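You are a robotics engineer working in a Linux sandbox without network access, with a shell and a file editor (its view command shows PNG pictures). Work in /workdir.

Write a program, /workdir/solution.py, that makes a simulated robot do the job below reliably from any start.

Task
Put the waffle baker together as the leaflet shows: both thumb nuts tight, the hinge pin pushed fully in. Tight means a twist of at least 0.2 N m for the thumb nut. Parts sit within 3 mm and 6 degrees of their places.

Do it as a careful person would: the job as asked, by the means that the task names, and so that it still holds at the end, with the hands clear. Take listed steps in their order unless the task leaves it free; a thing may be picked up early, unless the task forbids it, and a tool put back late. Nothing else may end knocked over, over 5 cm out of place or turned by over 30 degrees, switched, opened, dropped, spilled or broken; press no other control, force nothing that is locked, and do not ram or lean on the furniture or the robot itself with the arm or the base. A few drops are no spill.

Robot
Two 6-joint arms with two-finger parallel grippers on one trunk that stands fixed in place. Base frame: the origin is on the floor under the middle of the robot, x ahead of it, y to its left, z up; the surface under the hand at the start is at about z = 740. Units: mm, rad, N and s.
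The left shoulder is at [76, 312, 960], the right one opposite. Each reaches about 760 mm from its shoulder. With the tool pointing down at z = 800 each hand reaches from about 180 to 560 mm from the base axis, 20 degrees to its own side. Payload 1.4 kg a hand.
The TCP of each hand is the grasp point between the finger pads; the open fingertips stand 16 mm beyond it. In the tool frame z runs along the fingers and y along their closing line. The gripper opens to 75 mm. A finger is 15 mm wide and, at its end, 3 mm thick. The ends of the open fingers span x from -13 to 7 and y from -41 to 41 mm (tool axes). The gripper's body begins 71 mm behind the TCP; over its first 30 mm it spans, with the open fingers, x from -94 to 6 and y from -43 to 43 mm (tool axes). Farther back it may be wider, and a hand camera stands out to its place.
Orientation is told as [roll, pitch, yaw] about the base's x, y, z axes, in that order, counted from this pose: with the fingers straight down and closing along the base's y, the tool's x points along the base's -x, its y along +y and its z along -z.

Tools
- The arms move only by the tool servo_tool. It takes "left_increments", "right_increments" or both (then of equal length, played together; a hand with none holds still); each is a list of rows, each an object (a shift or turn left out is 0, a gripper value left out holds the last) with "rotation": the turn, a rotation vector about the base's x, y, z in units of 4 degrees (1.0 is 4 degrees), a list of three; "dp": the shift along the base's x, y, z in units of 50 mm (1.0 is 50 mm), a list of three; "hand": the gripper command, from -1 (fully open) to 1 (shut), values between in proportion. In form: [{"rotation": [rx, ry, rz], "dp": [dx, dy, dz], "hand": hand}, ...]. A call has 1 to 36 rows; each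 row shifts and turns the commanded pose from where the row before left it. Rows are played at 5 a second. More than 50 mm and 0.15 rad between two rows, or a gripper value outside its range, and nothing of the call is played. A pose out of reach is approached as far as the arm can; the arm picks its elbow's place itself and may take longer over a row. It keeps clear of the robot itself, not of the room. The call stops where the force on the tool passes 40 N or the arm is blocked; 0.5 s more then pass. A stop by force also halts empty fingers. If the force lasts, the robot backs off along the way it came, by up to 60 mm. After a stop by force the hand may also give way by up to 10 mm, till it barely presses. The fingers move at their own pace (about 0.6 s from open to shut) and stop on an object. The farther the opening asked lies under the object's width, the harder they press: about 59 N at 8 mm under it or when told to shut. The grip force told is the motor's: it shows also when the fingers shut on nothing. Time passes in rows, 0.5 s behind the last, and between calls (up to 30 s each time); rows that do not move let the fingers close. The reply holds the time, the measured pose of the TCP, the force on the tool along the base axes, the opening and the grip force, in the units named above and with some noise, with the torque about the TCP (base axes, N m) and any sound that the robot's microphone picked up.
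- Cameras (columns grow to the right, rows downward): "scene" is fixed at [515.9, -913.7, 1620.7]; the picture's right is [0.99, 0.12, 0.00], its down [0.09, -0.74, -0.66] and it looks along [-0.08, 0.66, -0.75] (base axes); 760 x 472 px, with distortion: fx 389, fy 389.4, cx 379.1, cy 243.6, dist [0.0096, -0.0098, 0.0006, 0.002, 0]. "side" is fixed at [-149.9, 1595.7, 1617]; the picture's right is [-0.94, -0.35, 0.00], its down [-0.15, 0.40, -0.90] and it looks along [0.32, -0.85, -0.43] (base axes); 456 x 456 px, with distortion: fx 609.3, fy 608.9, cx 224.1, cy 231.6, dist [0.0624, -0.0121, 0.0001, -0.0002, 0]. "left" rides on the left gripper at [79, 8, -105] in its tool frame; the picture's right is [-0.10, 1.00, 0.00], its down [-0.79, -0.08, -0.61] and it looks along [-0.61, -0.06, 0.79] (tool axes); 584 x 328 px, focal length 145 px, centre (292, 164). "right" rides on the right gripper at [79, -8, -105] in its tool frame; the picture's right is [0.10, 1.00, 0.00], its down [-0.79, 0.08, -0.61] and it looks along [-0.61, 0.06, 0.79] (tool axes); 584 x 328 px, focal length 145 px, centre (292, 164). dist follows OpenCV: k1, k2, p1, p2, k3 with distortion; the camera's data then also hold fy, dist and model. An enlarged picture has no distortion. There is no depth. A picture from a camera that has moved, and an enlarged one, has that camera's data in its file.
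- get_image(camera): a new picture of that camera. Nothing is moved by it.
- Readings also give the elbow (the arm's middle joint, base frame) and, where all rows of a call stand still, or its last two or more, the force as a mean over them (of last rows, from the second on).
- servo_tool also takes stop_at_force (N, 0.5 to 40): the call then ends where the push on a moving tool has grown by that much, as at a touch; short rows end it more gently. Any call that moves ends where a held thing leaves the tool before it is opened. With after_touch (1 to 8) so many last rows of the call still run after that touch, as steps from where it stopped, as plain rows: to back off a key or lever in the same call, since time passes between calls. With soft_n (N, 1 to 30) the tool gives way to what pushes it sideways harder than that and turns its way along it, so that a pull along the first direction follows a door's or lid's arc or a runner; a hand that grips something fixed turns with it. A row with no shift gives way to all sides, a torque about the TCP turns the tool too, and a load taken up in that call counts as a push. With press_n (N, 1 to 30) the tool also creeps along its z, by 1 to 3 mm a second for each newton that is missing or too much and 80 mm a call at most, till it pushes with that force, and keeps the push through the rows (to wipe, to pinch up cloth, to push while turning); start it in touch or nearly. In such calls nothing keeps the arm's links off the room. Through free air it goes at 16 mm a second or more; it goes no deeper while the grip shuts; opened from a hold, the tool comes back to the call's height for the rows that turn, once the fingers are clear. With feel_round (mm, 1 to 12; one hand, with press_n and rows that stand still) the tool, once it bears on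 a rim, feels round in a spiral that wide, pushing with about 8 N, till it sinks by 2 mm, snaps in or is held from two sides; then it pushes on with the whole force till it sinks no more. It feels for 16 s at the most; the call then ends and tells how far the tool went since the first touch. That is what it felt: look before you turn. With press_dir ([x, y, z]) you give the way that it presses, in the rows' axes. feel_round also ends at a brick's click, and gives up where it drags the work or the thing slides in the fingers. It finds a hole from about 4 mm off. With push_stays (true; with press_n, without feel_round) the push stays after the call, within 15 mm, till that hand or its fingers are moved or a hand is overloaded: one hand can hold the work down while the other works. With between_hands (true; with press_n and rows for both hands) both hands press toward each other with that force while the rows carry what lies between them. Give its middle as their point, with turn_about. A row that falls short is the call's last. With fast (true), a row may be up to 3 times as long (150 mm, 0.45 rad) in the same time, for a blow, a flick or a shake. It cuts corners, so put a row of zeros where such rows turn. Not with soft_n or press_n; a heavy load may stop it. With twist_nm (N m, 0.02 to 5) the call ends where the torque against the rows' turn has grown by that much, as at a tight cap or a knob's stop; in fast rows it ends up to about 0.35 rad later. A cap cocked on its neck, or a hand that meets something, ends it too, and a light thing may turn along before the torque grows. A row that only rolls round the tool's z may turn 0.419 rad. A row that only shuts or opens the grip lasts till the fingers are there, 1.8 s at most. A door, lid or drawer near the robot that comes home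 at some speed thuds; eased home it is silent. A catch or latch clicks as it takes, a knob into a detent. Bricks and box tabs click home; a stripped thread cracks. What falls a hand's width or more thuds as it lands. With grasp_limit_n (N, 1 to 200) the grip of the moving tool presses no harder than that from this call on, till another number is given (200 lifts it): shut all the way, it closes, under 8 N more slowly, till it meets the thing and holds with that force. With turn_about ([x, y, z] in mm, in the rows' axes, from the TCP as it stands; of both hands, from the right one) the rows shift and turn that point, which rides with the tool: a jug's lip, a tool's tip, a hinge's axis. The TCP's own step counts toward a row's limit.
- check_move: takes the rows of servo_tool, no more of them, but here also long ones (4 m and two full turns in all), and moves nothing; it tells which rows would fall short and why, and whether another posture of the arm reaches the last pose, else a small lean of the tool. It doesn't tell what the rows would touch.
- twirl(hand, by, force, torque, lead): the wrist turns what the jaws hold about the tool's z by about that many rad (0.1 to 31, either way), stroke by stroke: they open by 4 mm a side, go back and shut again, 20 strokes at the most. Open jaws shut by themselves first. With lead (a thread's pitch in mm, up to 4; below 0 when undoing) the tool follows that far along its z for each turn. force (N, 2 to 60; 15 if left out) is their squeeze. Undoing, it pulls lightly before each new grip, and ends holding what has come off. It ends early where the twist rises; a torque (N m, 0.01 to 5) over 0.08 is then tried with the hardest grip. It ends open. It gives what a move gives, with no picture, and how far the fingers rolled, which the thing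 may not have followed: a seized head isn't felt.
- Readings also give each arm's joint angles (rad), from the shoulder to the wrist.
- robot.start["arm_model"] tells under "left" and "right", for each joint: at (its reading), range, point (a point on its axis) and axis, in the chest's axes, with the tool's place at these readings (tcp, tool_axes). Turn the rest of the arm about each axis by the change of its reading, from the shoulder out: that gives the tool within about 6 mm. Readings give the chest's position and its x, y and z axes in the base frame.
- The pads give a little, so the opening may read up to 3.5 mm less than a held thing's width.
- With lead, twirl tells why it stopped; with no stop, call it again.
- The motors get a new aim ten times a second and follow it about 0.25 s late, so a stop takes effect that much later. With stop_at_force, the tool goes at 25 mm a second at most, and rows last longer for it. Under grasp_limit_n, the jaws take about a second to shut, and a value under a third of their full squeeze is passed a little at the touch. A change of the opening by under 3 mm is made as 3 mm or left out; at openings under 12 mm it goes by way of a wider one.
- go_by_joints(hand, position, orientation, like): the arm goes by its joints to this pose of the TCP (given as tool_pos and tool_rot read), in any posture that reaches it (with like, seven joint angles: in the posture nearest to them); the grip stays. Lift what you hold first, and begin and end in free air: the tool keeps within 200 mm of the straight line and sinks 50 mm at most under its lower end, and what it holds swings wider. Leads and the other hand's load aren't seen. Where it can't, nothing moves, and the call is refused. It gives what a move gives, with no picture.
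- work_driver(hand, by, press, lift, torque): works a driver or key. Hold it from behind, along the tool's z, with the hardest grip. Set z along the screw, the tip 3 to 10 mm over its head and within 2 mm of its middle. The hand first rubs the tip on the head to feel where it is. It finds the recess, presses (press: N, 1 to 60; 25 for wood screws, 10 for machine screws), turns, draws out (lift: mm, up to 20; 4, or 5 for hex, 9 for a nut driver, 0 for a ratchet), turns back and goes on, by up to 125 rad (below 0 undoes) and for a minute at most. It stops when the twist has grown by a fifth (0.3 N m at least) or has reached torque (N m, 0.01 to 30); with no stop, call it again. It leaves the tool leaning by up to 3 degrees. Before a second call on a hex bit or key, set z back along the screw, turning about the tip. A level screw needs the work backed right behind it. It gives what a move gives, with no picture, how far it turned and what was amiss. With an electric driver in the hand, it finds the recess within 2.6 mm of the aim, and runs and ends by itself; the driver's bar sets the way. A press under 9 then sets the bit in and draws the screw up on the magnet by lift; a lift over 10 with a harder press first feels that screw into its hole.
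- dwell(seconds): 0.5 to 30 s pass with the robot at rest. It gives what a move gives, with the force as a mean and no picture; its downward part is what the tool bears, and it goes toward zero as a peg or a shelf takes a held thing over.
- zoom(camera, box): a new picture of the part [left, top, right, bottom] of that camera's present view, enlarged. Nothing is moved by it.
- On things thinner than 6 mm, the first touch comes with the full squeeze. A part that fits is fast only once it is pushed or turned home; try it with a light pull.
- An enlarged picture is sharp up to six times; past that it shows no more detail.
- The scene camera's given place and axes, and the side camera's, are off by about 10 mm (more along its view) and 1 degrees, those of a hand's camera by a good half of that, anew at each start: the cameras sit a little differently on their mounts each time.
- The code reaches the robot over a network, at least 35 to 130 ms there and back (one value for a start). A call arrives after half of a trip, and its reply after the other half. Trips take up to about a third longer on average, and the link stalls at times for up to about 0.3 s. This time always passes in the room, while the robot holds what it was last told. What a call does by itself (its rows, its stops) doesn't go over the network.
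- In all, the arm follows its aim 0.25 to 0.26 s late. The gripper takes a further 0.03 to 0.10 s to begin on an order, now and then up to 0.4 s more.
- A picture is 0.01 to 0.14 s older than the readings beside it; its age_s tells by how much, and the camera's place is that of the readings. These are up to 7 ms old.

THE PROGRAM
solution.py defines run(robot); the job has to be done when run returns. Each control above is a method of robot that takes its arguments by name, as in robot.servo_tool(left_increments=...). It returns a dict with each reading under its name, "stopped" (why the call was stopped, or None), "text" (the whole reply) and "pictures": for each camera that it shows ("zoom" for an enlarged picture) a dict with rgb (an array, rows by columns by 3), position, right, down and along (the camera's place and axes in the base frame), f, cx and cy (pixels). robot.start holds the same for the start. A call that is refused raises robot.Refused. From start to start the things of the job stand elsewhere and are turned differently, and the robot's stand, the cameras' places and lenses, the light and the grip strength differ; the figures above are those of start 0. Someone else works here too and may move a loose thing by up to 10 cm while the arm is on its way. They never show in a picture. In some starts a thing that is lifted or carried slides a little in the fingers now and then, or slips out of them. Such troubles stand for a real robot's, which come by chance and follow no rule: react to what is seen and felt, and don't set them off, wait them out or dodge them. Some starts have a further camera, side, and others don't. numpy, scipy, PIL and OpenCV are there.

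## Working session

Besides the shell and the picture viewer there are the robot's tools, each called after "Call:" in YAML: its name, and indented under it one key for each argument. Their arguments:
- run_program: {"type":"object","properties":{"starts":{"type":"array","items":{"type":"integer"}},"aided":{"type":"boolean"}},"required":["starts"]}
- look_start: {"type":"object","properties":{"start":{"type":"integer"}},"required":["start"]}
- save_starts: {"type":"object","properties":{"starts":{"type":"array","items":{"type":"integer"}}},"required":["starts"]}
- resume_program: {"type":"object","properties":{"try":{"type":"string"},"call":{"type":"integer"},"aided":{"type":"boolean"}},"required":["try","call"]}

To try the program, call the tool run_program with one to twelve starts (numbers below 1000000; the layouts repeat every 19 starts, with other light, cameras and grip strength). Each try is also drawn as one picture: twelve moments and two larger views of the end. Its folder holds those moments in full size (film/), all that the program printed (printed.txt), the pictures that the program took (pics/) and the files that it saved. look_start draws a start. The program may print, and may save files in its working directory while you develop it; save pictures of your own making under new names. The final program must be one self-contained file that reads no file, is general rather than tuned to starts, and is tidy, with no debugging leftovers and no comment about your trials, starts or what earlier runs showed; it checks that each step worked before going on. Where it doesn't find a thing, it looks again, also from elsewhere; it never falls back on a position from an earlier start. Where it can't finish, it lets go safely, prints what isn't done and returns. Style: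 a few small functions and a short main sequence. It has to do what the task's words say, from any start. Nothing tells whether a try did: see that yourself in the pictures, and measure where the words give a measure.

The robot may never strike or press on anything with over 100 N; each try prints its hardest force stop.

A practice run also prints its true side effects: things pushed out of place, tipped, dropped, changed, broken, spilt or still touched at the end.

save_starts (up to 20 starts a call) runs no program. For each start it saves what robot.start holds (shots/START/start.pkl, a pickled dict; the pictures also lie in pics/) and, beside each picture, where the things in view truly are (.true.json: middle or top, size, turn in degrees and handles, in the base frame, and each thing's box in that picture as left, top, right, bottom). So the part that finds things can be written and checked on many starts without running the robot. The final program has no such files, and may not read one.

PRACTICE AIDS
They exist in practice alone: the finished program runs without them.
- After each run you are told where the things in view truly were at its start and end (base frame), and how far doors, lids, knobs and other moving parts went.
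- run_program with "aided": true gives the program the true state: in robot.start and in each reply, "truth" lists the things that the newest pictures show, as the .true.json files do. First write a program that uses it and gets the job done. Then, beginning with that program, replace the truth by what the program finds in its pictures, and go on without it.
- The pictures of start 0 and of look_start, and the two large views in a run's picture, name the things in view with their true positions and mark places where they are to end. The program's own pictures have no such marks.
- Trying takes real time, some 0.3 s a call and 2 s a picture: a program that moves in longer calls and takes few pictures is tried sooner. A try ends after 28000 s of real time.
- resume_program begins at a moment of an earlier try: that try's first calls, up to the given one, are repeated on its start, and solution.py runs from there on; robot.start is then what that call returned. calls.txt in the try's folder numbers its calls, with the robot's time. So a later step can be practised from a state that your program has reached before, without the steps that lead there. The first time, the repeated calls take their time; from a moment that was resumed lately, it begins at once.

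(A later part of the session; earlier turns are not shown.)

```bash
cd /workdir && cat src/85_handling.py src/88_screwing.py src/90_main.py
```

```text
# ---------------------------------------------------------------- handling the parts

def tool_for(part, place):
    """Where the hand must be for the part that it holds to be at this place."""
    return place @ inv(part.pose) @ part.holder.pose


def gripped(arm, grasps):
    return max(grasps.thickness - 4, EMPTY) < arm.width < grasps.thickness + 0.8


def misfit(bench, part, seat, aside=0):
    """How far the part has yet to go along its way in, and how far its marks are out of line."""
    marks = apply(inv(bench.base.pose) @ part.pose, seat.marks)
    errors = marks - [apply(goal, seat.marks) + aside for goal in seat.goals]
    return -(errors @ seat.way).mean(), norm(np.cross(errors, seat.way), axis=-1).max(1).min()


def sits(bench, part, seat):
    distance, miss = misfit(bench, part, seat)
    say('SITS', part.name, distance, miss)
    return distance < seat.slack and miss < 4 + 0.1 * seat.slack


def lift(bench, arm, part, seat):
    """Lifts the held part; one that is in its seat is first drawn out of it."""
    distance, miss = misfit(bench, part, seat)
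    if distance < seat.depth and miss < 12:
        arm.glide(arm.pose, shift(*bench.base.pose[:3, :3] @ seat.way * (distance - seat.depth - 8)) @ arm.pose, pace=6)
    arm.glide(shift(z=25) @ arm.commanded)


def check_hold(bench, arm, part):
    if arm.width < EMPTY or not look(bench, arm, part):
        raise Trouble(f'the {part.name} has slipped')


def take(bench, arm, part, grasps, grasp):
    closing = (part.pose @ grasp)[:3, 1]
    up = unit(Z - closing[2] * closing)
    park(bench, arm.other)
    travel(bench, arm, shift(*45 * up) @ part.pose @ grasp, grasps.opening)
    for height in (24, 20):
        if not look(bench, arm, part):
            raise Trouble(f'the {part.name} is not where it was')
        arm.settle(shift(*height * up) @ part.pose @ grasp)
    arm.nudge(gap(arm.pose, part.pose @ grasp), pace=5, stop_at_force=20)
    say('DOWN', e6(inv(part.pose @ grasp) @ arm.pose), arm.force)
    arm.grip(0)
    say('GRIP', arm.width, e6(inv(part.pose @ grasp) @ arm.pose), arm.force)
    if not gripped(arm, grasps):
        raise Trouble(f'the fingers have missed the {part.name}')
    part.expect(part.pose, doubt(2, 3), arm)


def release(bench, arm, holder=None):
    """Takes the load off the fingers, opens them a little and draws them back."""
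    arm.play([arm.pose, arm.width + (4.5 if arm.width < 6 else 11)])
    part = bench.load(arm)
    if part:
        part.expect(part.pose, doubt(2, 2) if part.name in SMALL else doubt(1.2, 0.7), holder)
    arm.glide(shift(z=25) @ arm.commanded @ shift(z=-5), shift(z=45) @ arm.commanded @ shift(z=-15))


def put_down(bench, arm, part, place):
    travel(bench, arm, tool_for(part, shift(z=25) @ place))
    look(bench, arm, part)
    arm.settle(tool_for(part, shift(z=10) @ place), within=1.5)
    arm.nudge(gap(arm.pose, tool_for(part, shift(z=-3) @ place)), pace=4, stop_at_force=20)
    release(bench, arm)
    lay(bench, part, part.pose)
    look(bench, arm, part)


def post_observer(bench, arm, part, seat, goal):
    """Brings the free hand's camera to the seat, and takes stock of the baker with both cameras."""
    points = np.vstack([apply(bench.base.pose @ seat.before(out) @ goal, seat.marks) for out in (0, seat.depth + 5)])
    busy = [tool_for(part, shift(z=up) @ bench.base.pose @ goal) for up in (0, 50)]
    travel(bench, arm.other, vantage(bench, arm.other, points, 290, 0, 55 if part.name == 'nut' else 35, busy), width=0)
    for mounted in bench.baker(part):
        mounted.loosen(doubt((0.7, 0.7, 0.1), (0.05, 0.05, 0.4)))
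    if not any([look(bench, eye, *bench.baker(part)) for eye in (arm, arm.other)]):
        raise Trouble('the base is not where it was')


def watch(bench, arm, part):
    """Sees from two sides how the part stands to the baker. Tells whether it was seen."""
    frame = np.r_[part.frame(18), [part.pose[:3, 3] - 34 * Z]]
    for wider in (1, 4):
        part.loosen(wider * doubt(0.4, 0.4))
        if any([part in look(bench, eye, *bench.baker(part), part, at=frame) for eye in (arm, arm.other)]):
            return True
    return False


def insert(bench, arm, part, seat, goal):
    """Steers the part into its seat by sight. It backs off where it catches, and after a while tries a little aside."""
    way, aside = bench.base.pose[:3, :3] @ seat.way, np.zeros(3)
    sag = gap(arm.pose, arm.commanded)
    for count in range(60):
        seen = watch(bench, arm, part)
        distance, miss = misfit(bench, part, seat, aside)
        pressed, inside = max((gap(arm.pose, arm.commanded) - sag)[:3] @ way, 0), distance < seat.depth - 1.2
        if arm.width < EMPTY or not (seen or distance < seat.slack) or (count > 40 and not inside):
            break
        say('INS', count, 'd', distance, 'miss', miss, 'pressed', pressed, arm.force)
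        astray = inside and miss > seat.play + 3.5
        if not astray and distance < (seat.slack if pressed > 20 or arm.stops else 0.5 + 0.25 * pressed):
            return
        if astray or pressed > (25 if part.name == 'pin' and inside else 8):
            wanted = seat.depth + 3 + pressed
        elif inside:
            wanted = max(distance - min(seat.depth / 3, 14), -2)
            goal = goal @ turn(Z, seat.wiggle * (-1) ** count)
        elif miss > seat.play * (1 + count / 30):
            wanted = np.clip(distance - 0.5, seat.depth + 1, seat.depth + 3 + min(miss, 8))
        else:
            wanted = min(distance - 2.5, seat.depth + 3)
        if count in range(16, 40, 6) and not inside:
            aside = apply(turn(seat.way, 0.4 * count), seat.play * np.cross(X, seat.way))
        step = gap(arm.pose, tool_for(part, bench.base.pose @ shift(*aside) @ seat.before(distance) @ goal))
        arm.nudge(0.7 * step + np.r_[(distance - wanted) * way, 0, 0, 0], pace=20 if inside and seat.wiggle else 4)
    lift(bench, arm, part, seat)
    raise Trouble(f'the {part.name} has not gone in')


def carry(bench, part, seat):
    """Takes the part to its seat, or to a stop on the table on the way there."""
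    route = part.route = Route(bench, part, seat)
    arm = route.arm
    say('ROUTE', part.name, arm.side, e6(route.grasp @ DOWN))
    take(bench, arm, part, route.grasps, route.grasp)
    lift(bench, arm, part, seat)
    check_hold(bench, arm, part)
    say('HELD', arm.width, e6(inv(part.pose) @ arm.pose @ inv(route.grasp)))
    goal, stop = route.next_place()
    if goal is None:
        say('STAGE', e6(stop))
        return put_down(bench, arm, part, stop)
    travel(bench, arm, tool_for(part, bench.base.pose @ seat.before(seat.depth + 18) @ goal))
    check_hold(bench, arm, part)
    post_observer(bench, arm, part, seat, goal)
    insert(bench, arm, part, seat, goal)
    release(bench, arm, bench.base)
    if not (watch(bench, arm, part) and sits(bench, part, seat)):
        raise Trouble(f'the {part.name} does not sit')


# ---------------------------------------------------------------- making the nuts and the pin fast

PITCH, NUT_DOWN = 1.0, 60.2


def nut_height(bench, nut):
    return (inv(bench.base.pose) @ nut.pose)[2, 3]


def widest_stroke(bench, nut, seat):
    """The arm that can turn the nut farthest at one go, and its poses through that turn with the nut right down."""
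    centre, found = bench.base.pose @ shift(*seat.goals[0][:2, 3], NUT_DOWN + 13), []
    for arm, lean in itertools.product(bench.arms, range(0, 51, 5)):
        tools = np.array([centre @ turn(Z, degrees * DEG) @ pinch(lean, 8) for degrees in range(168, -170, -7)])
        good = strain(bench, arm, np.array([tools, shift(z=8) @ tools]), nut, 38).max(0) < 0.8
        for ok, run in itertools.groupby(range(len(tools)), good.__getitem__):
            run = list(run)
            spare = max(len(run) - 20, 0) // 2
            found.append((ok * (min(len(run), 20) - lean / 12), arm, tools[run[spare:len(run) - spare]]))
    merit, arm, tools = max(found, key=lambda entry: entry[0])
    if merit <= 0:
        raise Trouble('there is no room to turn the nut')
    return arm, tools


def tighten(bench, nut, seat):
    """Turns the nut down, stroke by stroke, until it stands against a twist well over the one asked for."""
    arm, tools = widest_stroke(bench, nut, seat)
    say('STROKE', arm.side, len(tools), e6(tools[0] @ DOWN))
    park(bench, arm.other)
    travel(bench, arm, shift(z=30) @ tools[len(tools) // 2], width=38)
    look(bench, arm, *bench.baker())
    arm.glide(shift(z=nut_height(bench, nut) - NUT_DOWN) @ tools[len(tools) // 2], pace=6)
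    advance, height, stops = PITCH * 7 * (len(tools) - 1) / 360, nut_height(bench, nut) - NUT_DOWN, 0
    for count in range(int(9 / advance) + 4):
        stroke = list(shift(z=max(height - advance / 2, 0)) @ tools)
        now = np.argmin([norm(gap(arm.pose, tool)[3:]) for tool in stroke])
        if arm.play([38, *stroke[now::-1], 0]) or not gripped(arm, GRASPS['nut'][0]):
            raise Trouble('the fingers have missed the nut')
        stopped = arm.play(stroke[1:], twist_nm=0.5 if stops == 2 else 0.3)
        say('TURN', count, height, stopped, gap(stroke[0], arm.pose)[5] / DEG, arm.width, arm.torque * 100)
        if stops == 2 and height < 1.2:
            return release(bench, arm)
        stops = (stops + 1) % 3 if stopped and 'torque' in (arm.reply['stopped'] or '') else 0
        height -= advance
        if stopped or count % 3 == 2:
            nut.loosen(doubt((0.1, 0.1, 1), 0.1))
            look(bench, arm, *bench.baker(), at=around(nut.pose[:3, 3], 30))
            height = nut_height(bench, nut) - NUT_DOWN
    release(bench, arm)
    raise Trouble('the nut is not tight')


def head_gap(bench, pin, seat):
    """Looks across the pin, as squarely as it can be seen, at the gap between its head and the post."""
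    head = pin.pose[:3, 3]
    for arm, aslant in ((bench.nearest_arm(head), 5), (bench.right, 25), (bench.right, 55)):
        face(bench, arm, head, 280, aslant + (heading(bench.base.pose) - np.arctan2(*(head - arm.root)[1::-1])) / DEG)
        if pin in look(bench, arm, *bench.baker(), at=pin.frame(30)):
            say('HOME', *misfit(bench, pin, seat))
            return misfit(bench, pin, seat)[0]
    return np.inf


def push_home(bench, pin, seat):
    """Pushes on the pin's head with the shut fingertips, ever harder, until it is seen to lie against the post."""
    head_end = bench.base.pose @ seat.goals @ shift(-10.8)
    tools = np.concatenate([head_end @ turn(Y, -lean * DEG) @ DOWN @ shift(*-FINGER[4]) for lean in (45, 40, 35, 30)])
    costs = np.array([strain(bench, arm, tools, pin, 0) + 0.3 * abs(tools[:, 2, 1]) for arm in bench.arms])
    arm, tool = bench.arms[costs.min(1).argmin()], tools[costs.min(0).argmin()]
    way = bench.base.pose[:3, :3] @ seat.way
    for beyond in (12, 22, 32):
        out = max(misfit(bench, pin, seat)[0], 0)
        behind = shift(*-(out + 20) * way) @ tool
        park(bench, arm.other)
        travel(bench, arm, shift(z=40) @ behind, width=0)
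        look(bench, arm, *bench.baker(), at=pin.frame(30))
        arm.settle(behind)
        arm.nudge(gap(behind, shift(*beyond * way) @ tool), pace=4)
        say('PUSHED', e6(inv(head_end[0]) @ arm.pose @ shift(*FINGER[4])), arm.force)
        arm.glide(behind, shift(z=70) @ behind)
        halfway = bench.base.pose @ seat.before(out / 2) @ seat.goals[0]
        pin.expect(halfway, doubt((out / 2 + 3, 0.2, 0.2), 0.3), bench.base)
        if head_gap(bench, pin, seat) < 0.8 + beyond / 25:
            return
    raise Trouble('the pin is not fully in')


# ---------------------------------------------------------------- the job

def let_go(bench):
    """Puts down what is still held, and draws both hands back."""
    for arm in sorted(bench.arms, key=lambda arm: bench.load(arm) is not None):
        part = bench.load(arm)
        if part and arm.width > EMPTY and arm.stops < 2:
            put_down(bench, arm, part, part.route.next_place()[1])
        elif part or arm.pose[2, 3] < TABLE + 120:
            release(bench, arm)
        park(bench, arm)


def take_stock(bench, part, seat):
    """Finds out anew where the base and the part are."""
    if not look_again(bench, bench.base, doubt((40, 40, 0), (0, 0, 5))):
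        raise Trouble('the base is not to be seen')
    last = part.pose if part.known else bench.base.pose
    goal = min(bench.base.pose @ seat.goals, key=lambda goal: norm(gap(goal, last)[3:]))
    if part.known and norm(gap(goal, last)[:2]) < 70:
        for guess in (last, goal):
            part.expect(guess, doubt(2, 2), bench.base)
            if look_again(bench, part, doubt(12, 8)):
                part.expect(part.pose, doubt(1, 1), bench.base if sits(bench, part, seat) else None)
                return
    part.anchor = part.holder = None
    survey(bench, [part], last[:3, 3])


def install(bench, part, seat, fasten=None):
    """Works on one part until it sits and is fast. After a mishap it takes stock and goes on from there."""
    in_doubt = False
    for _ in range(14):
        try:
            if in_doubt or not part.known:
                let_go(bench)
                take_stock(bench, part, seat)
                in_doubt = False
            if not part.known:
                break
            if part.holder is bench.base:
                return fasten and fasten(bench, part, seat)
            carry(bench, part, seat)
        except (Trouble, bench.robot.Refused) as trouble:
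            print(f'Mishap: {trouble}.')
            in_doubt, part.mishaps = True, part.mishaps + 1
    raise Trouble(f'the {part.name} could not be ' + ('fitted' if part.known else 'found'))


def run(robot):
    bench = Bench(robot)
    left_to_do = ['drip ring', 'grid', 'left thumb nut', 'right thumb nut', 'lid', 'hinge pin']
    try:
        for arm in bench.arms:
            park(bench, arm)
            calibrate(bench, arm)
        find_all(bench)
        for step in ((bench.ring, RING_SEAT), (bench.grid, GRID_SEAT), *zip(bench.nuts, NUT_SEATS, [tighten] * 2),
                     (bench.lid, LID_SEAT), (bench.pin, PIN_SEAT, push_home)):
            install(bench, *step)
            say('DONE', left_to_do[0])
            left_to_do.pop(0)
        print('The waffle baker is together.')
    except (Trouble, robot.Refused) as trouble:
        print(f'Giving up, as {trouble}. Not done: {", ".join(left_to_do)}.')
    try:
        let_go(bench)
    except (Trouble, robot.Refused) as trouble:
        print(f'The hands may not be clear: {trouble}.')
```

```bash
cd /workdir && cat src/00_geometry.py src/10_kinematics.py src/20_shapes.py
```

```text
"""Assembles the waffle baker: drip ring, grid, two thumb nuts, lid, hinge pin.

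Edge models of the parts are fitted to enlarged pictures from the hand cameras. One Kalman filter holds the
poses of the parts and the errors of the arms, so every look also calibrates the arm that took it.
Poses are 4 x 4 matrices; lengths are in mm, and angles in rad unless they are called degrees.
"""
import itertools

import cv2
import numpy as np
from scipy.spatial.distance import cdist
from scipy.spatial.transform import Rotation

inv, norm = np.linalg.inv, np.linalg.norm
X, Y, Z = np.eye(3)
DEG = np.pi / 180
TABLE = 740.0


class Trouble(Exception):
    """A step has not worked."""


# ---------------------------------------------------------------- poses

def unit(v):
    return v / np.maximum(norm(v, axis=-1, keepdims=True), 1e-9)


def pose(rot=np.eye(3), at=(0, 0, 0)):
    T = np.eye(4)
    T[:3, :3], T[:3, 3] = rot, at
    return T


def shift(x=0.0, y=0.0, z=0.0):
    return pose(at=(x, y, z))


def turn(axis, angle, about=(0, 0, 0)):
    rot = cv2.Rodrigues(np.asarray(axis, float) * angle)[0]
    return pose(rot, about - rot @ about)


def spins(step, axis=Z):
    return np.array([turn(axis, degrees * DEG) for degrees in range(0, 360, step)])


def apply(T, points):
    return np.asarray(points, float) @ T[:3, :3].T + T[:3, 3]


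def exp(twist):
    return pose(cv2.Rodrigues(np.asarray(twist[3:], float))[0], twist[:3])


def log(T):
    return np.r_[T[:3, 3], Rotation.from_matrix(T[:3, :3]).as_rotvec()]


def gap(start, end):
    """The shift and the turn, in the room's axes, that lead from one pose to another."""
    return np.r_[end[:3, 3] - start[:3, 3], Rotation.from_matrix(end[:3, :3] @ start[:3, :3].T).as_rotvec()]


def moved(T, step):
    return pose(exp(step)[:3, :3] @ T[:3, :3], T[:3, 3] + step[:3])


def heading(T):
    return np.arctan2(T[1, 0], T[0, 0])


def around(points, margin):
    return (np.reshape(points, (-1, 1, 3)) + margin * np.r_[np.eye(3), -np.eye(3)]).reshape(-1, 3)


DOWN = turn(Y, np.pi)


# ---------------------------------------------------------------- kinematics
# A posture is: swing, shoulder, elbow, wrist pitch, wrist side, roll. All zero is arm straight up, tool down from it.

UPPER, FORE, WRIST = 264.0, np.hypot(245, 60), 74.0
FORE_BEND = np.arctan2(245, 60)
TCP_OFFSET = np.array([44.0, 0, 166.3])
JOINT_LOW = np.array([-2.5, -1.53, 0.3, -1.53, -1.53, -2.05])
JOINT_HIGH = np.array([2.5, 2.05, 2.7, 1.53, 1.53, 2.05])


def joint_frames(root, posture):
    """The frames of the six joints and, last, of the TCP."""
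    swing, shoulder, elbow, pitch, side, roll = posture
    frames = [pose(at=root) @ turn(Z, swing)]
    frames.append(frames[-1] @ shift(20) @ turn(Y, shoulder))
    frames.append(frames[-1] @ shift(z=UPPER) @ turn(Y, elbow))
    frames.append(frames[-1] @ shift(z=FORE) @ turn(Y, pitch - np.pi / 2 - FORE_BEND))
    frames.append(frames[-1] @ shift(z=-WRIST) @ turn(X, side))
    frames.append(frames[-1] @ turn(Z, roll))
    return frames + [frames[-1] @ DOWN @ shift(*TCP_OFFSET)]


def postures(root, poses, least_bend=-np.inf):
    """The posture for each pose of the TCP. Where that is out of reach, the elbow's bend sinks below zero if it may."""
    rot = poses[..., :3, :3]
    centre = poses[..., :3, 3] - rot @ TCP_OFFSET - root
    swing = np.arctan2(centre[..., 1], centre[..., 0])
    out = np.stack([np.cos(swing), np.sin(swing), 0 * swing], -1)
    across = np.cross(Z, out)
    along, (x_across, y_across, z_across) = rot[..., 2], np.einsum('...i,...ij->j...', across, rot)
    lean = np.arctan2((along * out).sum(-1), -along[..., 2])
    r = (centre * out).sum(-1) - 20 - WRIST * np.sin(lean)
    z = centre[..., 2] + WRIST * np.cos(lean)
    cosine = (r * r + z * z - UPPER ** 2 - FORE ** 2) / (2 * UPPER * FORE)
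    elbow = np.maximum(np.arccos(np.clip(cosine, -1, 1)) - np.maximum(cosine - 1, 0), least_bend)
    shoulder = np.arctan2(r, z) - np.arctan2(FORE * np.sin(elbow), UPPER + FORE * np.cos(elbow))
    pitch = np.pi / 2 + FORE_BEND - lean - shoulder - elbow
    side = np.arcsin(np.clip(z_across, -1, 1))
    return np.stack([swing, shoulder, elbow, pitch, side, np.arctan2(-x_across, y_across)], -1)


def joint_room(posture):
    """How far a posture is from the nearest joint limit."""
    return np.minimum(posture - JOINT_LOW, JOINT_HIGH - posture).min(-1)


# ---------------------------------------------------------------- shapes

class Shape:
    """Edge points to look for, and solids that hide things and stand in the way.

    Its tint, a mix of red, green and blue, is stronger at the tinted points than at the plain ones.
    """

    def __init__(self, tint=None, tinted=None, plain=None):
        self.edges, self.boxes, self.rods = np.zeros((0, 10)), [], []
        self.tint, self.tinted, self.plain = tint, tinted, plain

    def edge(self, points, along, radius=0, outward=(0, 0, 0)):
        """With a radius, the points lie on the axis of a round bar, or of a rounded corner that faces outward."""
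        along, outward = (unit(np.broadcast_to(v, points.shape)) for v in (along, outward))
        for side in (radius, -radius) if radius else (0,):
            self.edges = np.r_[self.edges, np.c_[points, along, outward, np.full(len(points), side)]]

    def line(self, start, end, count, *rounding):
        way = np.subtract(end, start)
        self.edge(start + np.outer(0.05 + 0.9 * (np.arange(count) + 0.5) / max(count, 1), way), way, *rounding)

    def circle(self, centre, radius, count, axis=2):
        angle = 2 * np.pi * (np.arange(count)[:, None] + 0.5) / max(count, 1)
        u, v = np.eye(3)[axis - 2], np.eye(3)[axis - 1]
        self.edge(centre + radius * (np.cos(angle) * u + np.sin(angle) * v), np.cos(angle) * v - np.sin(angle) * u)

    def box(self, low, high, counts=(0, 0, 0), radius=0):
        self.boxes.append((np.add(low, 0.3 * radius), np.add(high, -0.3 * radius)))
        self.wires(np.add(low, radius), np.add(high, -radius), counts, radius)

    def wires(self, low, high, counts, radius=0):
        for corner in sorted(set(itertools.product(*zip(low, high)))):
            for axis in np.flatnonzero(np.equal(corner, low)):
                along = np.arange(3) == axis
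                self.line(corner, np.where(along, high, corner), counts[axis],
                          radius, np.where(np.equal(corner, low), -1, 1) * ~along)

    def rod(self, start, length, radius, counts=(0, 0, 0), axis=2, bore=0):
        """A cylinder or tube; counts are the edge points along it, round its start and round its end."""
        end = start + length * np.eye(3)[axis]
        self.rods.append((np.array(start, float), length, radius, axis, bore))
        self.line(start, end, counts[0], radius)
        for centre, count in ((start, counts[1]), (end, counts[2])):
            self.circle(centre, radius, count, axis)
            self.circle(centre, bore, count if bore else 0, axis)

    def outline(self, eye):
        points, along, outward, radius = np.split(self.edges, (3, 6, 9), 1)
        aside = np.sign(radius) * unit(np.cross(along, points - eye))
        real = (aside * outward).sum(1) >= 0.7 * norm(outward, axis=1) * norm(aside, axis=1)
        return (points + abs(radius) * aside)[real], along[real]

    def hides(self, points, eye, skin=0.35):
        """Which points lie behind one of the solids."""
        rays = eye - points + 1e-6
        hidden = np.zeros(len(points), bool)
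        for low, high in self.boxes:
            a, b = (low + skin - points) / rays, (high - skin - points) / rays
            hidden |= np.maximum(np.minimum(a, b).max(1), 0) < np.minimum(np.maximum(a, b).min(1), 1)
        for start, length, radius, axis, bore in self.rods:
            a, b = (start[axis] + [[skin], [length - skin]] - points[:, axis]) / rays[:, axis]
            origin, ray = np.delete(points - start, axis, 1), np.delete(rays, axis, 1)
            square = (ray * ray).sum(1)
            nearest = -(origin * ray).sum(1) / square
            miss = (origin * origin).sum(1) / square - nearest ** 2
            outer, inner = (np.sqrt(np.maximum(r * r / square - miss, 0))
                            for r in (radius - skin, bore + skin if bore else 0))
            enter = np.maximum(np.maximum(np.minimum(a, b), 0), nearest - outer)
            leave = np.minimum(np.minimum(np.maximum(a, b), 1), nearest + outer)
            hidden |= (enter < leave) & ((enter < nearest - inner) | (leave > nearest + inner))
        return hidden

    def distance(self, points):
        """How far each point is from the nearest solid."""
        beyond = [np.maximum(low - points, points - high) for low, high in self.boxes]
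        for start, length, radius, axis, bore in self.rods:
            out, up = norm(np.delete(points - start, axis, -1), axis=-1), points[..., axis] - start[axis]
            beyond.append(np.stack([np.maximum(out - radius, bore - out if bore else -radius),
                                    np.maximum(-up, up - length)], -1))
        return np.min([norm(np.maximum(d, 0), axis=-1) + np.minimum(d.max(-1), 0) for d in beyond], 0)


# The baker's frame: origin on the table under the heater, x toward the hinge, y toward the post with the blind hole.
STUDS = np.array([[0, 100.0, 74], [0, -100, 74]])
HINGE = np.array([97.2, -26.9, 78.3])
PIN_TIP = np.array([67.0, 0, 0])
DARK, RED, GOLD = np.array([[-1, 0, 0], [1, -1, 0], [0, 1, -1]], np.float32)


def hoop(radius, z, count=12):
    angle = np.arange(count) * 2 * np.pi / count
    return np.c_[radius * np.cos(angle), radius * np.sin(angle), np.full(count, z)]


def base_shape():
    shape = Shape(RED, hoop(105, 22) * [0.15, 1, 1] - 125 * X, hoop(35, 50))
    shape.box((-150, -118, 4), (118, 118, 22), (30, 30, 0), 5.5)
    shape.rod((0, 0, 22), 24, 50, (4, 30, 50))
    shape.rod((0, 0, 46), 4, 46, (0, 0, 50))
    for y in STUDS[:, 1]:
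        shape.rod((0, y, 22), 28, 8, (6, 0, 16))
        shape.rod((0, y, 50), 24, 2.9, (8, 0, 0))
        shape.circle((0, y, 74), 2.3, 6)
    shape.box((89.5, -26.9, 22), (110.1, -17.2, 89), (5, 3, 10))
    shape.box((89.5, 17.2, 22), (110.1, 33.6, 89), (5, 4, 10))
    for y in (-26.9, -17.2, 17.2):
        shape.circle((HINGE[0], y, HINGE[2]), 4.7, 10, axis=1)
    return shape


def ring_shape():
    shape = Shape()
    shape.rod((0, 0, 0), 20, 87, (3, 0, 70), bore=84)
    shape.rod((0, 0, 0), 3, 85, bore=51.1)
    shape.rod((0, 0, 0), 11, 54.1, (0, 0, 50), bore=51.1)
    for radius, z in ((87, 0), (84, 3), (51.1, 0)):
        shape.circle((0, 0, z), radius, 50)
    return shape


def grid_shape():
    shape = Shape(DARK, hoop(55, 12, 20), hoop(100, 0))
    shape.rod((0, 0, 0), 18, 70, (3, 0, 70), bore=66)
    shape.rod((0, 0, 0), 8, 70, (0, 50, 0))
    for low, high, hole in ((69, 113, 100), (-113, -69, -100)):
        shape.box((-12.9, low, 0), (12.9, high, 9.7), (8, 10, 2))
        shape.circle((0, hole, 9.7), 3.9, 16)
    shape.wires((-1.7, -65, 14.5), (1.7, 65, 14.5), (0, 16, 0))
    shape.wires((-65, -1.7, 14.5), (65, 1.7, 14.5), (16, 0, 0))
    for x, y in itertools.product((-57, -42, -27, -12, 12, 27, 42, 57), repeat=2):
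        if np.hypot(x, y) < 59:
            shape.wires((x - 3.7, y - 3.7, 14), (x + 3.7, y + 3.7, 14), (1, 1, 0))
    return shape


def lid_shape():
    shape = Shape(DARK, hoop(5, 56, 6), hoop(55, 28))
    shape.rod((0, 0, 0), 21, 75, (3, 70, 70))
    shape.rod((0, 0, 21), 7, 60)
    shape.rod((0, 0, 28), 7, 40)
    shape.box((71, -15.9, 5.5), (107.3, 15.9, 24.6), (12, 10, 4))
    for y in (-15.9, 15.9):
        shape.circle((97, y, 15), 4.7, 10, axis=1)
    shape.box((-40.3, -9.3, 47), (49.2, 9.3, 61), (24, 6, 3), 2)
    return shape


def nut_shape():
    shape = Shape(GOLD, hoop(10, 11), np.r_[hoop(34, 17, 5), -hoop(34, 17, 5), [38 * Z, -38 * Z]] + 11 * Z)
    shape.rod((0, 0, 6.3), 12.7, 13.1, (7, 30, 30))
    shape.rod((0, 0, 0), 6.3, 8, (3, 16, 0))
    for z in (0, 19):
        shape.circle((0, 0, z), 3.1, 10)
    return shape


def pin_shape():
    """The origin is in the middle of the head, and x runs toward the tip."""
    shape = Shape(DARK, hoop(5, 0, 6), hoop(21, 0))
    shape.rod((-10.5, 0, 0), 21.1, 8.75, (12, 28, 28), axis=0)
    shape.rod((10.6, 0, 0), 51.4, 3.85, (20, 0, 14), axis=0)
    shape.circle(PIN_TIP, 1.7, 6, axis=0)
    return shape


def board_shape():
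    """The white board that the small parts lie on or near."""
    shape = Shape(-DARK, hoop(35, 8), hoop(100, 0))
    shape.box((-75, -50, 0), (75, 50, 8), (24, 16, 0), 1)
    return shape


# The corners of a finger in the tool's frame, y counted from its pad: first along its outline as the camera sees it.
FINGER = np.array([[3, 23.9, -46], [5, 7.2, -10], [7, 1.1, 16], [7, 0, 16], [-8.5, -0.3, 14.2], [-63, 3, -46],
                   [8, 4.5, -62], [3, 28, -58], [-94, 4, -56], [-94, 28, -62]])


def fingers(width):
    return [(FINGER + [0, width / 2, 0]) * [1, side, 1] for side in (1, -1)]


def finger_shape(width):
    shape = Shape()
    for corners in fingers(width):
        for start, count in ((0, 12), (1, 12), (2, 2), (3, 3), (4, 12)):
            shape.line(corners[start], corners[start + 1], count)
    return shape
```

```bash
cd /workdir && cat src/30_vision.py src/40_belief.py src/50_arm.py
```

```text
# ---------------------------------------------------------------- fitting a shape to a picture

RANDOM = np.random.default_rng(0)


def sample(image, pixels):
    return cv2.remap(image, pixels.astype(np.float32), None, cv2.INTER_LINEAR, borderMode=cv2.BORDER_REPLICATE)


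class View:
    """A picture from a hand camera, prepared for finding edges. Poses here are in the camera's frame."""

    def __init__(self, picture, hands):
        self.rgb, self.focal = picture['rgb'], picture['f']
        self.centre = np.array([picture['cx'], picture['cy']]) - 0.5
        self.light = cv2.GaussianBlur(np.log(self.rgb + np.float32(20)), (0, 0), 0.8)
        self.depths = self.hand_depths(hands)
        du, dv = (cv2.Sobel(self.light, -1, *order, scale=1 / 8) for order in ((1, 0), (0, 1)))
        strength = (du * du + dv * dv).mean(2)
        self.grain = max(np.sqrt(np.median(strength)), 0.004)
        nearby = cv2.dilate(strength, np.ones((5, 5), np.uint8))
        weight = (self.depths > 0) * (0.62 / (nearby + (4 * self.grain) ** 2) + 0.52 / (nearby + 0.01))
        self.directions = {0: np.dstack([(du * du - dv * dv).mean(2), (2 * du * dv).mean(2)]) * weight[..., None]}

    def pixels(self, points):
        return points[..., :2] * (self.focal / np.maximum(points[..., 2:], 1)) + self.centre

    def hand_depths(self, hands):
        """How far the camera sees at each pixel before it meets a hand; zero at the border and for its own hand."""
        depths = np.zeros(self.rgb.shape[:2], np.float32)
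        depths[3:-3, 3:-3] = 2000
        for tool, width, own in hands:
            body = list(itertools.product((8, -40 if own else -94), (-66, 66), (-54, -125)))
            for corners in (apply(tool, corners) for corners in fingers(width) + [body]):
                if own or corners[:, 2].min() > 20:
                    hull, depth = cv2.convexHull(self.pixels(corners).astype(np.int32)), 0 if own else corners[3, 2]
                    covered = cv2.fillConvexPoly(np.zeros(depths.shape, np.uint8), hull, 1)
                    cv2.polylines(covered, [hull], True, 1, int(self.focal / 70) + 2)
                    np.minimum(depths, depth, out=depths, where=covered > 0)
        return depths

    def in_sight(self, points):
        return (20 < points[:, 2]) & (points[:, 2] < sample(self.depths, self.pixels(points)[None])[0])

    def shows(self, shape, place):
        """The share of the shape that lies in the picture and beside the hands."""
        return self.in_sight(apply(place, shape.edges[:, :3])).mean()

    def edges(self, shape, place, others=()):
        """The shape's edge points that can be seen, and their normals in the picture."""
        eye = inv(place)[:3, 3]
        points, along = shape.outline(eye)
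        seen = apply(place, points)
        pixels = self.pixels(seen)
        shown = self.in_sight(seen)
        for solid, where in [(shape, place), *others]:
            if shown.any():
                shown[shown] = ~solid.hides(apply(inv(where), seen[shown]), inv(where)[:3, 3])
        tangents = unit(self.pixels(apply(place, points + 0.1 * along)) - pixels)
        return points[shown], tangents[shown] @ [[0, 1], [-1, 0]]

    def bias(self, shape, place, others):
        """The covariance of a fitted pose that comes from edges lying a little off where the shape has them."""
        points = np.r_[self.edges(shape, place, others)[0], np.eye(3)]
        middle, size = points.mean(0), norm(points.std(0))
        ways = np.r_[0.25 * np.eye(6)[:3], [np.r_[0.3 / size * (middle - inv(place)[:3, 3]), 0, 0, 0]],
                     0.2 / size * np.c_[np.cross(middle, np.eye(3)), np.eye(3)]]
        return ways.T @ ways

    def agreement(self, place, points, normals, twists, blur):
        """For each small change of the pose, how well the picture's edges run like the shape's: up to about 1."""
        if blur not in self.directions:
            self.directions[blur] = cv2.GaussianBlur(self.directions[0], (0, 0), blur) * np.hypot(1, blur)
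        motions = np.concatenate([np.broadcast_to(np.eye(3)[:, None], (3, len(points), 3)),
                                  np.cross(np.eye(3)[:, None], points)]) @ place[:3, :3].T
        seen = (twists.astype(np.float32) @ motions.reshape(6, -1).astype(np.float32)).reshape(len(twists), -1, 3)
        found = sample(self.directions[blur], self.pixels(seen + apply(place, points).astype(np.float32)))
        doubled = np.c_[normals[:, 0] ** 2 - normals[:, 1] ** 2, 2 * normals.prod(1)]
        return np.minimum(np.einsum('npk,pk->np', found, doubled), 1).mean(1)

    def contrast(self, shape, place, shifts):
        """For each shift of the shape, how clearly its tint stands out: up to 0.5."""
        if shape.tint is None:
            return np.full(len(shifts), 0.5)
        tinted, plain = (sample(self.light, self.pixels(apply(place, points + shifts[:, None]))) @ shape.tint
                         for points in (shape.tinted, shape.plain))
        return np.clip(tinted.mean(1) - np.sort(plain)[:, -3], 0, 0.5)

    def leverage(self, place, points, normals):
        """How many pixels each edge point moves along its normal for a change of the pose."""
        seen = apply(place, points)
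        push = np.c_[normals, -(normals * seen[:, :2]).sum(1) / seen[:, 2]] * self.focal / seen[:, 2:] @ place[:3, :3]
        return np.c_[push, np.cross(points, push)]

    def offsets(self, pixels, normals, reach):
        """How far along each normal the picture's edge lies, and whether there is one."""
        steps = np.arange(-reach - 1, reach + 1.1, 0.5)
        track, along = pixels[:, None] + steps[:, None] * normals[:, None], normals[:, None, ::-1] * [1, -1]
        profile = sum(sample(self.light, track + side * along) for side in (-1.5, 0, 1.5)) / 3
        slope = np.sqrt(((profile[:, 2:] - profile[:, :-2]) ** 2).mean(2))
        before, here, after = slope[:, :-2], slope[:, 1:-1], slope[:, 2:]
        peaks = (here > before) & (here >= after) & (here > 2 * self.grain)
        merit = peaks * np.sqrt(here) * np.exp(-1.4 * (steps[2:-2] / reach) ** 2)
        best = np.arange(len(pixels)), merit.argmax(1)
        between = 0.25 * (before - after)[best] / np.minimum((before - 2 * here + after)[best], -1e-9)
        return steps[2:-2][best[1]] + between, merit[best] > 0


def rough_fits(view, shape, guess, spread, others):
    """Searches the likely poses, coarse to fine, and gives the few best as changes of the guess."""
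    points, normals = view.edges(shape, guess, others)
    if len(points) < 12:
        return []
    points, normals = (a[::len(points) // 150 + 1] for a in (points, normals))
    leverage, sure = view.leverage(guess, points, normals), inv(spread)
    stiffness = leverage.T @ leverage / len(points)
    coarsest = min(0.6 * np.sqrt(np.trace(stiffness @ spread)), 0.12 * norm(view.pixels(apply(guess, points)).std(0)))
    best, scatter = np.zeros((1, 6)), 1.5 * spread
    for blur in [blur for blur in (8, 5, 3, 2) if blur < coarsest] + [1.5, 1]:
        near, anywhere = (RANDOM.normal(size=(1500, 6)) @ np.linalg.cholesky(cov).T for cov in (scatter, spread))
        twists = np.r_[best, RANDOM.choice(best, 1500) + near, anywhere * RANDOM.uniform(0, 1.2, (1500, 1))]
        merit = view.agreement(guess, points, normals, twists, blur) - 0.004 * (twists @ sure * twists).sum(1)
        best, scatter = twists[np.argsort(-merit)[:60]], inv(sure + stiffness / (0.6 * blur) ** 2)
    kept = []
    for twist in best:
        if all((twist - other) @ stiffness @ (twist - other) > 4 for other in kept):
            kept.append(twist)
    return kept[:3] + [np.zeros(6)]


def fine_fit(view, shape, guess, spread, others, twist):
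    """Draws the edge points onto the nearest edges. Gives the quality of the fit, the pose and its covariance."""
    place, sure, expected = guess @ exp(twist), inv(spread), len(view.edges(shape, guess, others)[0])
    for reach in (4, 3, 2.5, 2, 2):
        points, normals = view.edges(shape, place, others)
        if len(points) < 12:
            return 0.0, guess, spread
        offset, found = view.offsets(view.pixels(apply(place, points)), normals, reach)
        leverage, twist, step = view.leverage(place, points, normals), log(inv(guess) @ place), np.zeros(6)
        noise = np.hypot(0.4, 0.2 * view.focal / place[2, 3]) * np.sqrt(max(len(points) / 25, 1))
        for width in (reach, 0.6 * reach, 0.5 * reach, 0.5 * reach):
            weighted = leverage.T * found / (1 + ((offset - leverage @ step) / width) ** 2) ** 2 / noise ** 2
            left = inv(sure + weighted @ leverage)
            step = left @ (weighted @ offset - sure @ twist)
        place = place @ exp(step)
    quality = view.agreement(place, points, normals, np.zeros((1, 6)), 0)[0]
    return quality * len(points) / (max(len(points), expected) + 6) - 0.003 * twist @ sure @ twist, place, left


def fit(view, shape, guess, spread, others=()):
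    fits = [fine_fit(view, shape, guess, spread, others, twist)
            for twist in rough_fits(view, shape, guess, spread, others)]
    return max(fits, key=lambda found: found[0], default=(0.0, guess, spread))


# ---------------------------------------------------------------- what is known

SEEN, SURE = 0.27, 0.43  # the qualities from which on a fit is believed, and no better one is looked for


def doubt(mm, degrees):
    return np.r_[np.broadcast_to(mm, 3), np.broadcast_to(degrees, 3) * DEG]


class Belief:
    """A Kalman filter over the errors of the arms and the poses of the parts."""

    def __init__(self):
        self.mean, self.cov = np.zeros(0), np.zeros((0, 0))

    def add(self, sigma):
        self.mean, self.cov = np.pad(self.mean, (0, 6)), np.pad(self.cov, (0, 6))
        slots = slice(len(self.mean) - 6, len(self.mean))
        self.fade(slots, 0, sigma)
        return slots

    def fade(self, slots, kept, sigma, ways=np.eye(6)):
        self.mean[slots] *= kept
        self.cov[slots] *= kept
        self.cov[:, slots] *= kept
        self.cov[slots, slots] += ways.T * np.square(sigma) @ ways

    def slopes(self, predict):
        back, rows = inv(predict()), []
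        for i in range(len(self.mean)):
            self.mean[i] += 1e-5
            change = back @ predict()
            self.mean[i] -= 1e-5
            rows.append(change[(0, 1, 2, 2, 0, 1), (3, 3, 3, 1, 2, 0)] / 1e-5)
        return np.transpose(rows)

    def spread(self, predict):
        slopes = self.slopes(predict)
        return slopes @ self.cov @ slopes.T

    def learn(self, predict, place, left, spread):
        """Takes in that a predicted pose has turned out to be this place, with only so much left of its spread."""
        slopes, before = self.slopes(predict), self.mean.copy()
        gain = self.cov @ slopes.T @ inv(spread)
        for _ in range(3):
            self.mean[:] = before + gain @ (log(inv(predict()) @ place) + slopes @ (self.mean - before))
        self.cov -= gain @ (spread - left) @ gain.T
        self.cov = (self.cov + self.cov.T) / 2


class Part:
    """A thing on the table, or one that goes with its holder: an arm, or the baker's base once it is mounted."""

    def __init__(self, belief, name, shape):
        self.belief, self.name, self.shape = belief, name, shape
        self.slots = belief.add(np.ones(6))
        self.matters = np.arange(6) != {'ring': 5, 'nut': 5, 'pin': 3}.get(name)  # all but a round part's spin
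        self.anchor, self.holder, self.route, self.mishaps = None, None, None, 0

    @property
    def known(self):
        return self.anchor is not None

    @property
    def held(self):
        return isinstance(self.holder, Arm)

    @property
    def pose(self):
        own = self.anchor @ exp(self.belief.mean[self.slots])
        return self.holder.pose @ own if self.holder else own

    def expect(self, place, sigma, holder=None):
        """Starts afresh from a guess."""
        self.anchor, self.holder = inv(holder.pose) @ place if holder else place, holder
        self.loosen(sigma, kept=0)

    def loosen(self, sigma, kept=1):
        """The part may have shifted and turned by this much (z is up). A held one turns between the fingertips."""
        ways = np.kron(np.eye(2), (turn(Z, -heading(self.pose)) @ self.pose)[:3, :3])
        ways[3:, :3] = self.held * np.cross(inv(self.anchor)[:3, 3], ways[3:, 3:])
        self.belief.fade(self.slots, kept, sigma, ways * self.matters)

    def frame(self, margin):
        return around(apply(self.pose, self.shape.edges[:, :3]), margin)


# ---------------------------------------------------------------- an arm and its camera

JOINT_ERROR = np.array([1.5, 1.5, 1.5, 2.5, 2.5, 2.5]) * DEG
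JOINT_DRIFT = np.array([0.15, 0.2, 0.2, 0.3, 0.3, 0.3]) * DEG
EMPTY = 0.8  # shut fingers that hold nothing read less than this


def camera_pose(picture):
    left, _, right = np.linalg.svd(np.c_[picture['right'], picture['down'], picture['along']])
    return pose(left @ right, picture['position'])


class Arm:
    """Moves are asked for in true poses; reading and aim are in the motors' terms, which are some degrees off."""

    def __init__(self, robot, belief, side):
        self.robot, self.belief, self.side = robot, belief, side
        self.sign = 1 if side == 'left' else -1
        self.root = robot.start['chest position'] + np.array([60.0, 300 * self.sign, 0])
        self.offsets, self.drift, self.lens = (belief.add(s) for s in (JOINT_ERROR, JOINT_DRIFT, doubt(5, 0.6)))
        self.read(robot.start)
        self.aim, self.other, self.reply, self.stops = self.reading, None, None, 0
        self.mount = inv(self.reading) @ camera_pose(robot.start['pictures'][side])
        self.wide = robot.start['pictures'][side]

    def read(self, reply):
        angles, at = reply[self.side + '_tool_rot'], reply[self.side + '_tool_pos']
        self.reading = pose(Rotation.from_euler('xyz', angles).as_matrix(), at) @ DOWN
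        self.posture = postures(self.root, self.reading)
        self.width = reply[self.side + '_width']

    @property
    def errors(self):
        return self.belief.mean[self.offsets] + self.belief.mean[self.drift]

    def pose_at(self, posture):
        return joint_frames(self.root, posture + self.errors)[-1]

    @property
    def pose(self):
        return self.pose_at(self.posture)

    @property
    def commanded(self):
        return self.pose_at(postures(self.root, self.aim))

    @property
    def camera(self):
        return self.pose @ self.mount @ exp(self.belief.mean[self.lens])

    def snap(self, points, masked=True):
        """An enlarged picture that frames these points."""
        size = np.array(self.wide['rgb'].shape[1::-1], float)
        seen = apply(inv(self.camera), points)
        pixels = np.clip(seen[:, :2] / np.maximum(seen[:, 2:], 1) * self.wide['f'] + size / 2, 0, size)
        half = size / 2 * np.clip((np.ptp(pixels, axis=0) / size).max(), 1 / 6, 0.99)
        middle = np.clip((pixels.min(0) + pixels.max(0)) / 2, half + 0.01, size - half - 0.01)
        box = np.r_[middle - half, middle + half].tolist()
        picture = self.robot.zoom(camera=self.side, box=box)['pictures']['zoom']
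        self.reading = camera_pose(picture) @ inv(self.mount)
        self.posture = postures(self.root, self.reading)
        hands = [(inv(self.camera) @ arm.pose, arm.width, arm is self) for arm in (self, self.other)]
        return View(picture, hands if masked else [])

    def unsettle(self, amount):
        """The changing part of the joints' error is forgotten as the posture changes, and any move adds backlash."""
        self.belief.fade(self.drift, np.exp(-amount), JOINT_DRIFT * np.sqrt(1.15 - np.exp(-2 * amount)))

    def posture_for(self, tool):
        """What the joints read when the tool is truly there, or as near as they allow."""
        low, high = JOINT_LOW + 0.02, JOINT_HIGH - 0.02
        return np.clip(postures(self.root, tool, low[2] + self.errors[2]) - self.errors, low, high)

    def sweep(self, start, end, fineness=1):
        """The poses of the tool on the way from one posture to another."""
        count = int(np.ceil(fineness * norm((end - start) * [16, 9, 9, 7, 7, 8])))
        return np.array([self.pose_at(posture) for posture in np.linspace(start, end, count + 1)])

    def rows(self, path, width=None):
        """The rows that lead through these poses; where a width is given instead, they wait for the fingers."""
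        rows = []
        for tool in path:
            if np.isscalar(tool):
                rows += [{'hand': 1 - 2 * tool / 75}, {}]
                continue
            aim = joint_frames(self.root, self.posture_for(tool))[-1]
            step, self.aim = gap(self.aim, aim), aim
            count = int(max(norm(step[:3]) / 45, norm(step[3:]) / 0.145)) + 1
            step /= count
            rows += [{'dp': (step[:3] / 50).tolist(), 'rotation': (step[3:] / (4 * DEG)).tolist()}] * count
        if width is not None:
            rows[0] = dict(rows[0], hand=1 - 2 * width / 75)
        return rows

    def play(self, path, width=None, **options):
        """Like all moves, it tells whether it was cut short."""
        rows = self.rows(path, width)
        for first in range(0, len(rows), 36):
            self.reply = self.robot.servo_tool(**{self.side + '_increments': rows[first:first + 36]}, **options)
            before = self.posture
            self.read(self.reply)
            self.unsettle(norm(self.posture - before) / 2)
            if self.reply['stopped'] or 'short by' in self.reply['text']:
                self.aim, self.stops = self.reading, self.stops + 1
                return True
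        self.stops = 0
        return False

    def grip(self, width):
        self.play([width])

    def glide(self, *targets, pace=12, **options):
        """Straight moves from the present aim, at this many mm a row."""
        path = []
        for start, end in zip((self.commanded, *targets), targets):
            way = gap(start, end)
            count = int(max(norm(way[:3]), 250 * norm(way[3:])) / pace) + 1
            path += [moved(start, way * (i + 1) / count) for i in range(count)]
        return self.play(path, **options)

    def nudge(self, step, **options):
        return self.glide(moved(self.commanded, step), **options)

    def settle(self, target, within=0.8):
        """Goes to a pose in free air, and makes up for what the soft joints leave."""
        for gain in (1, 0.7, 0.7):
            left = gap(self.pose, target)
            if max(norm(left[:3]), 100 * norm(left[3:])) > within and self.nudge(gain * left):
                raise Trouble(f'the {self.side} hand was stopped')
```

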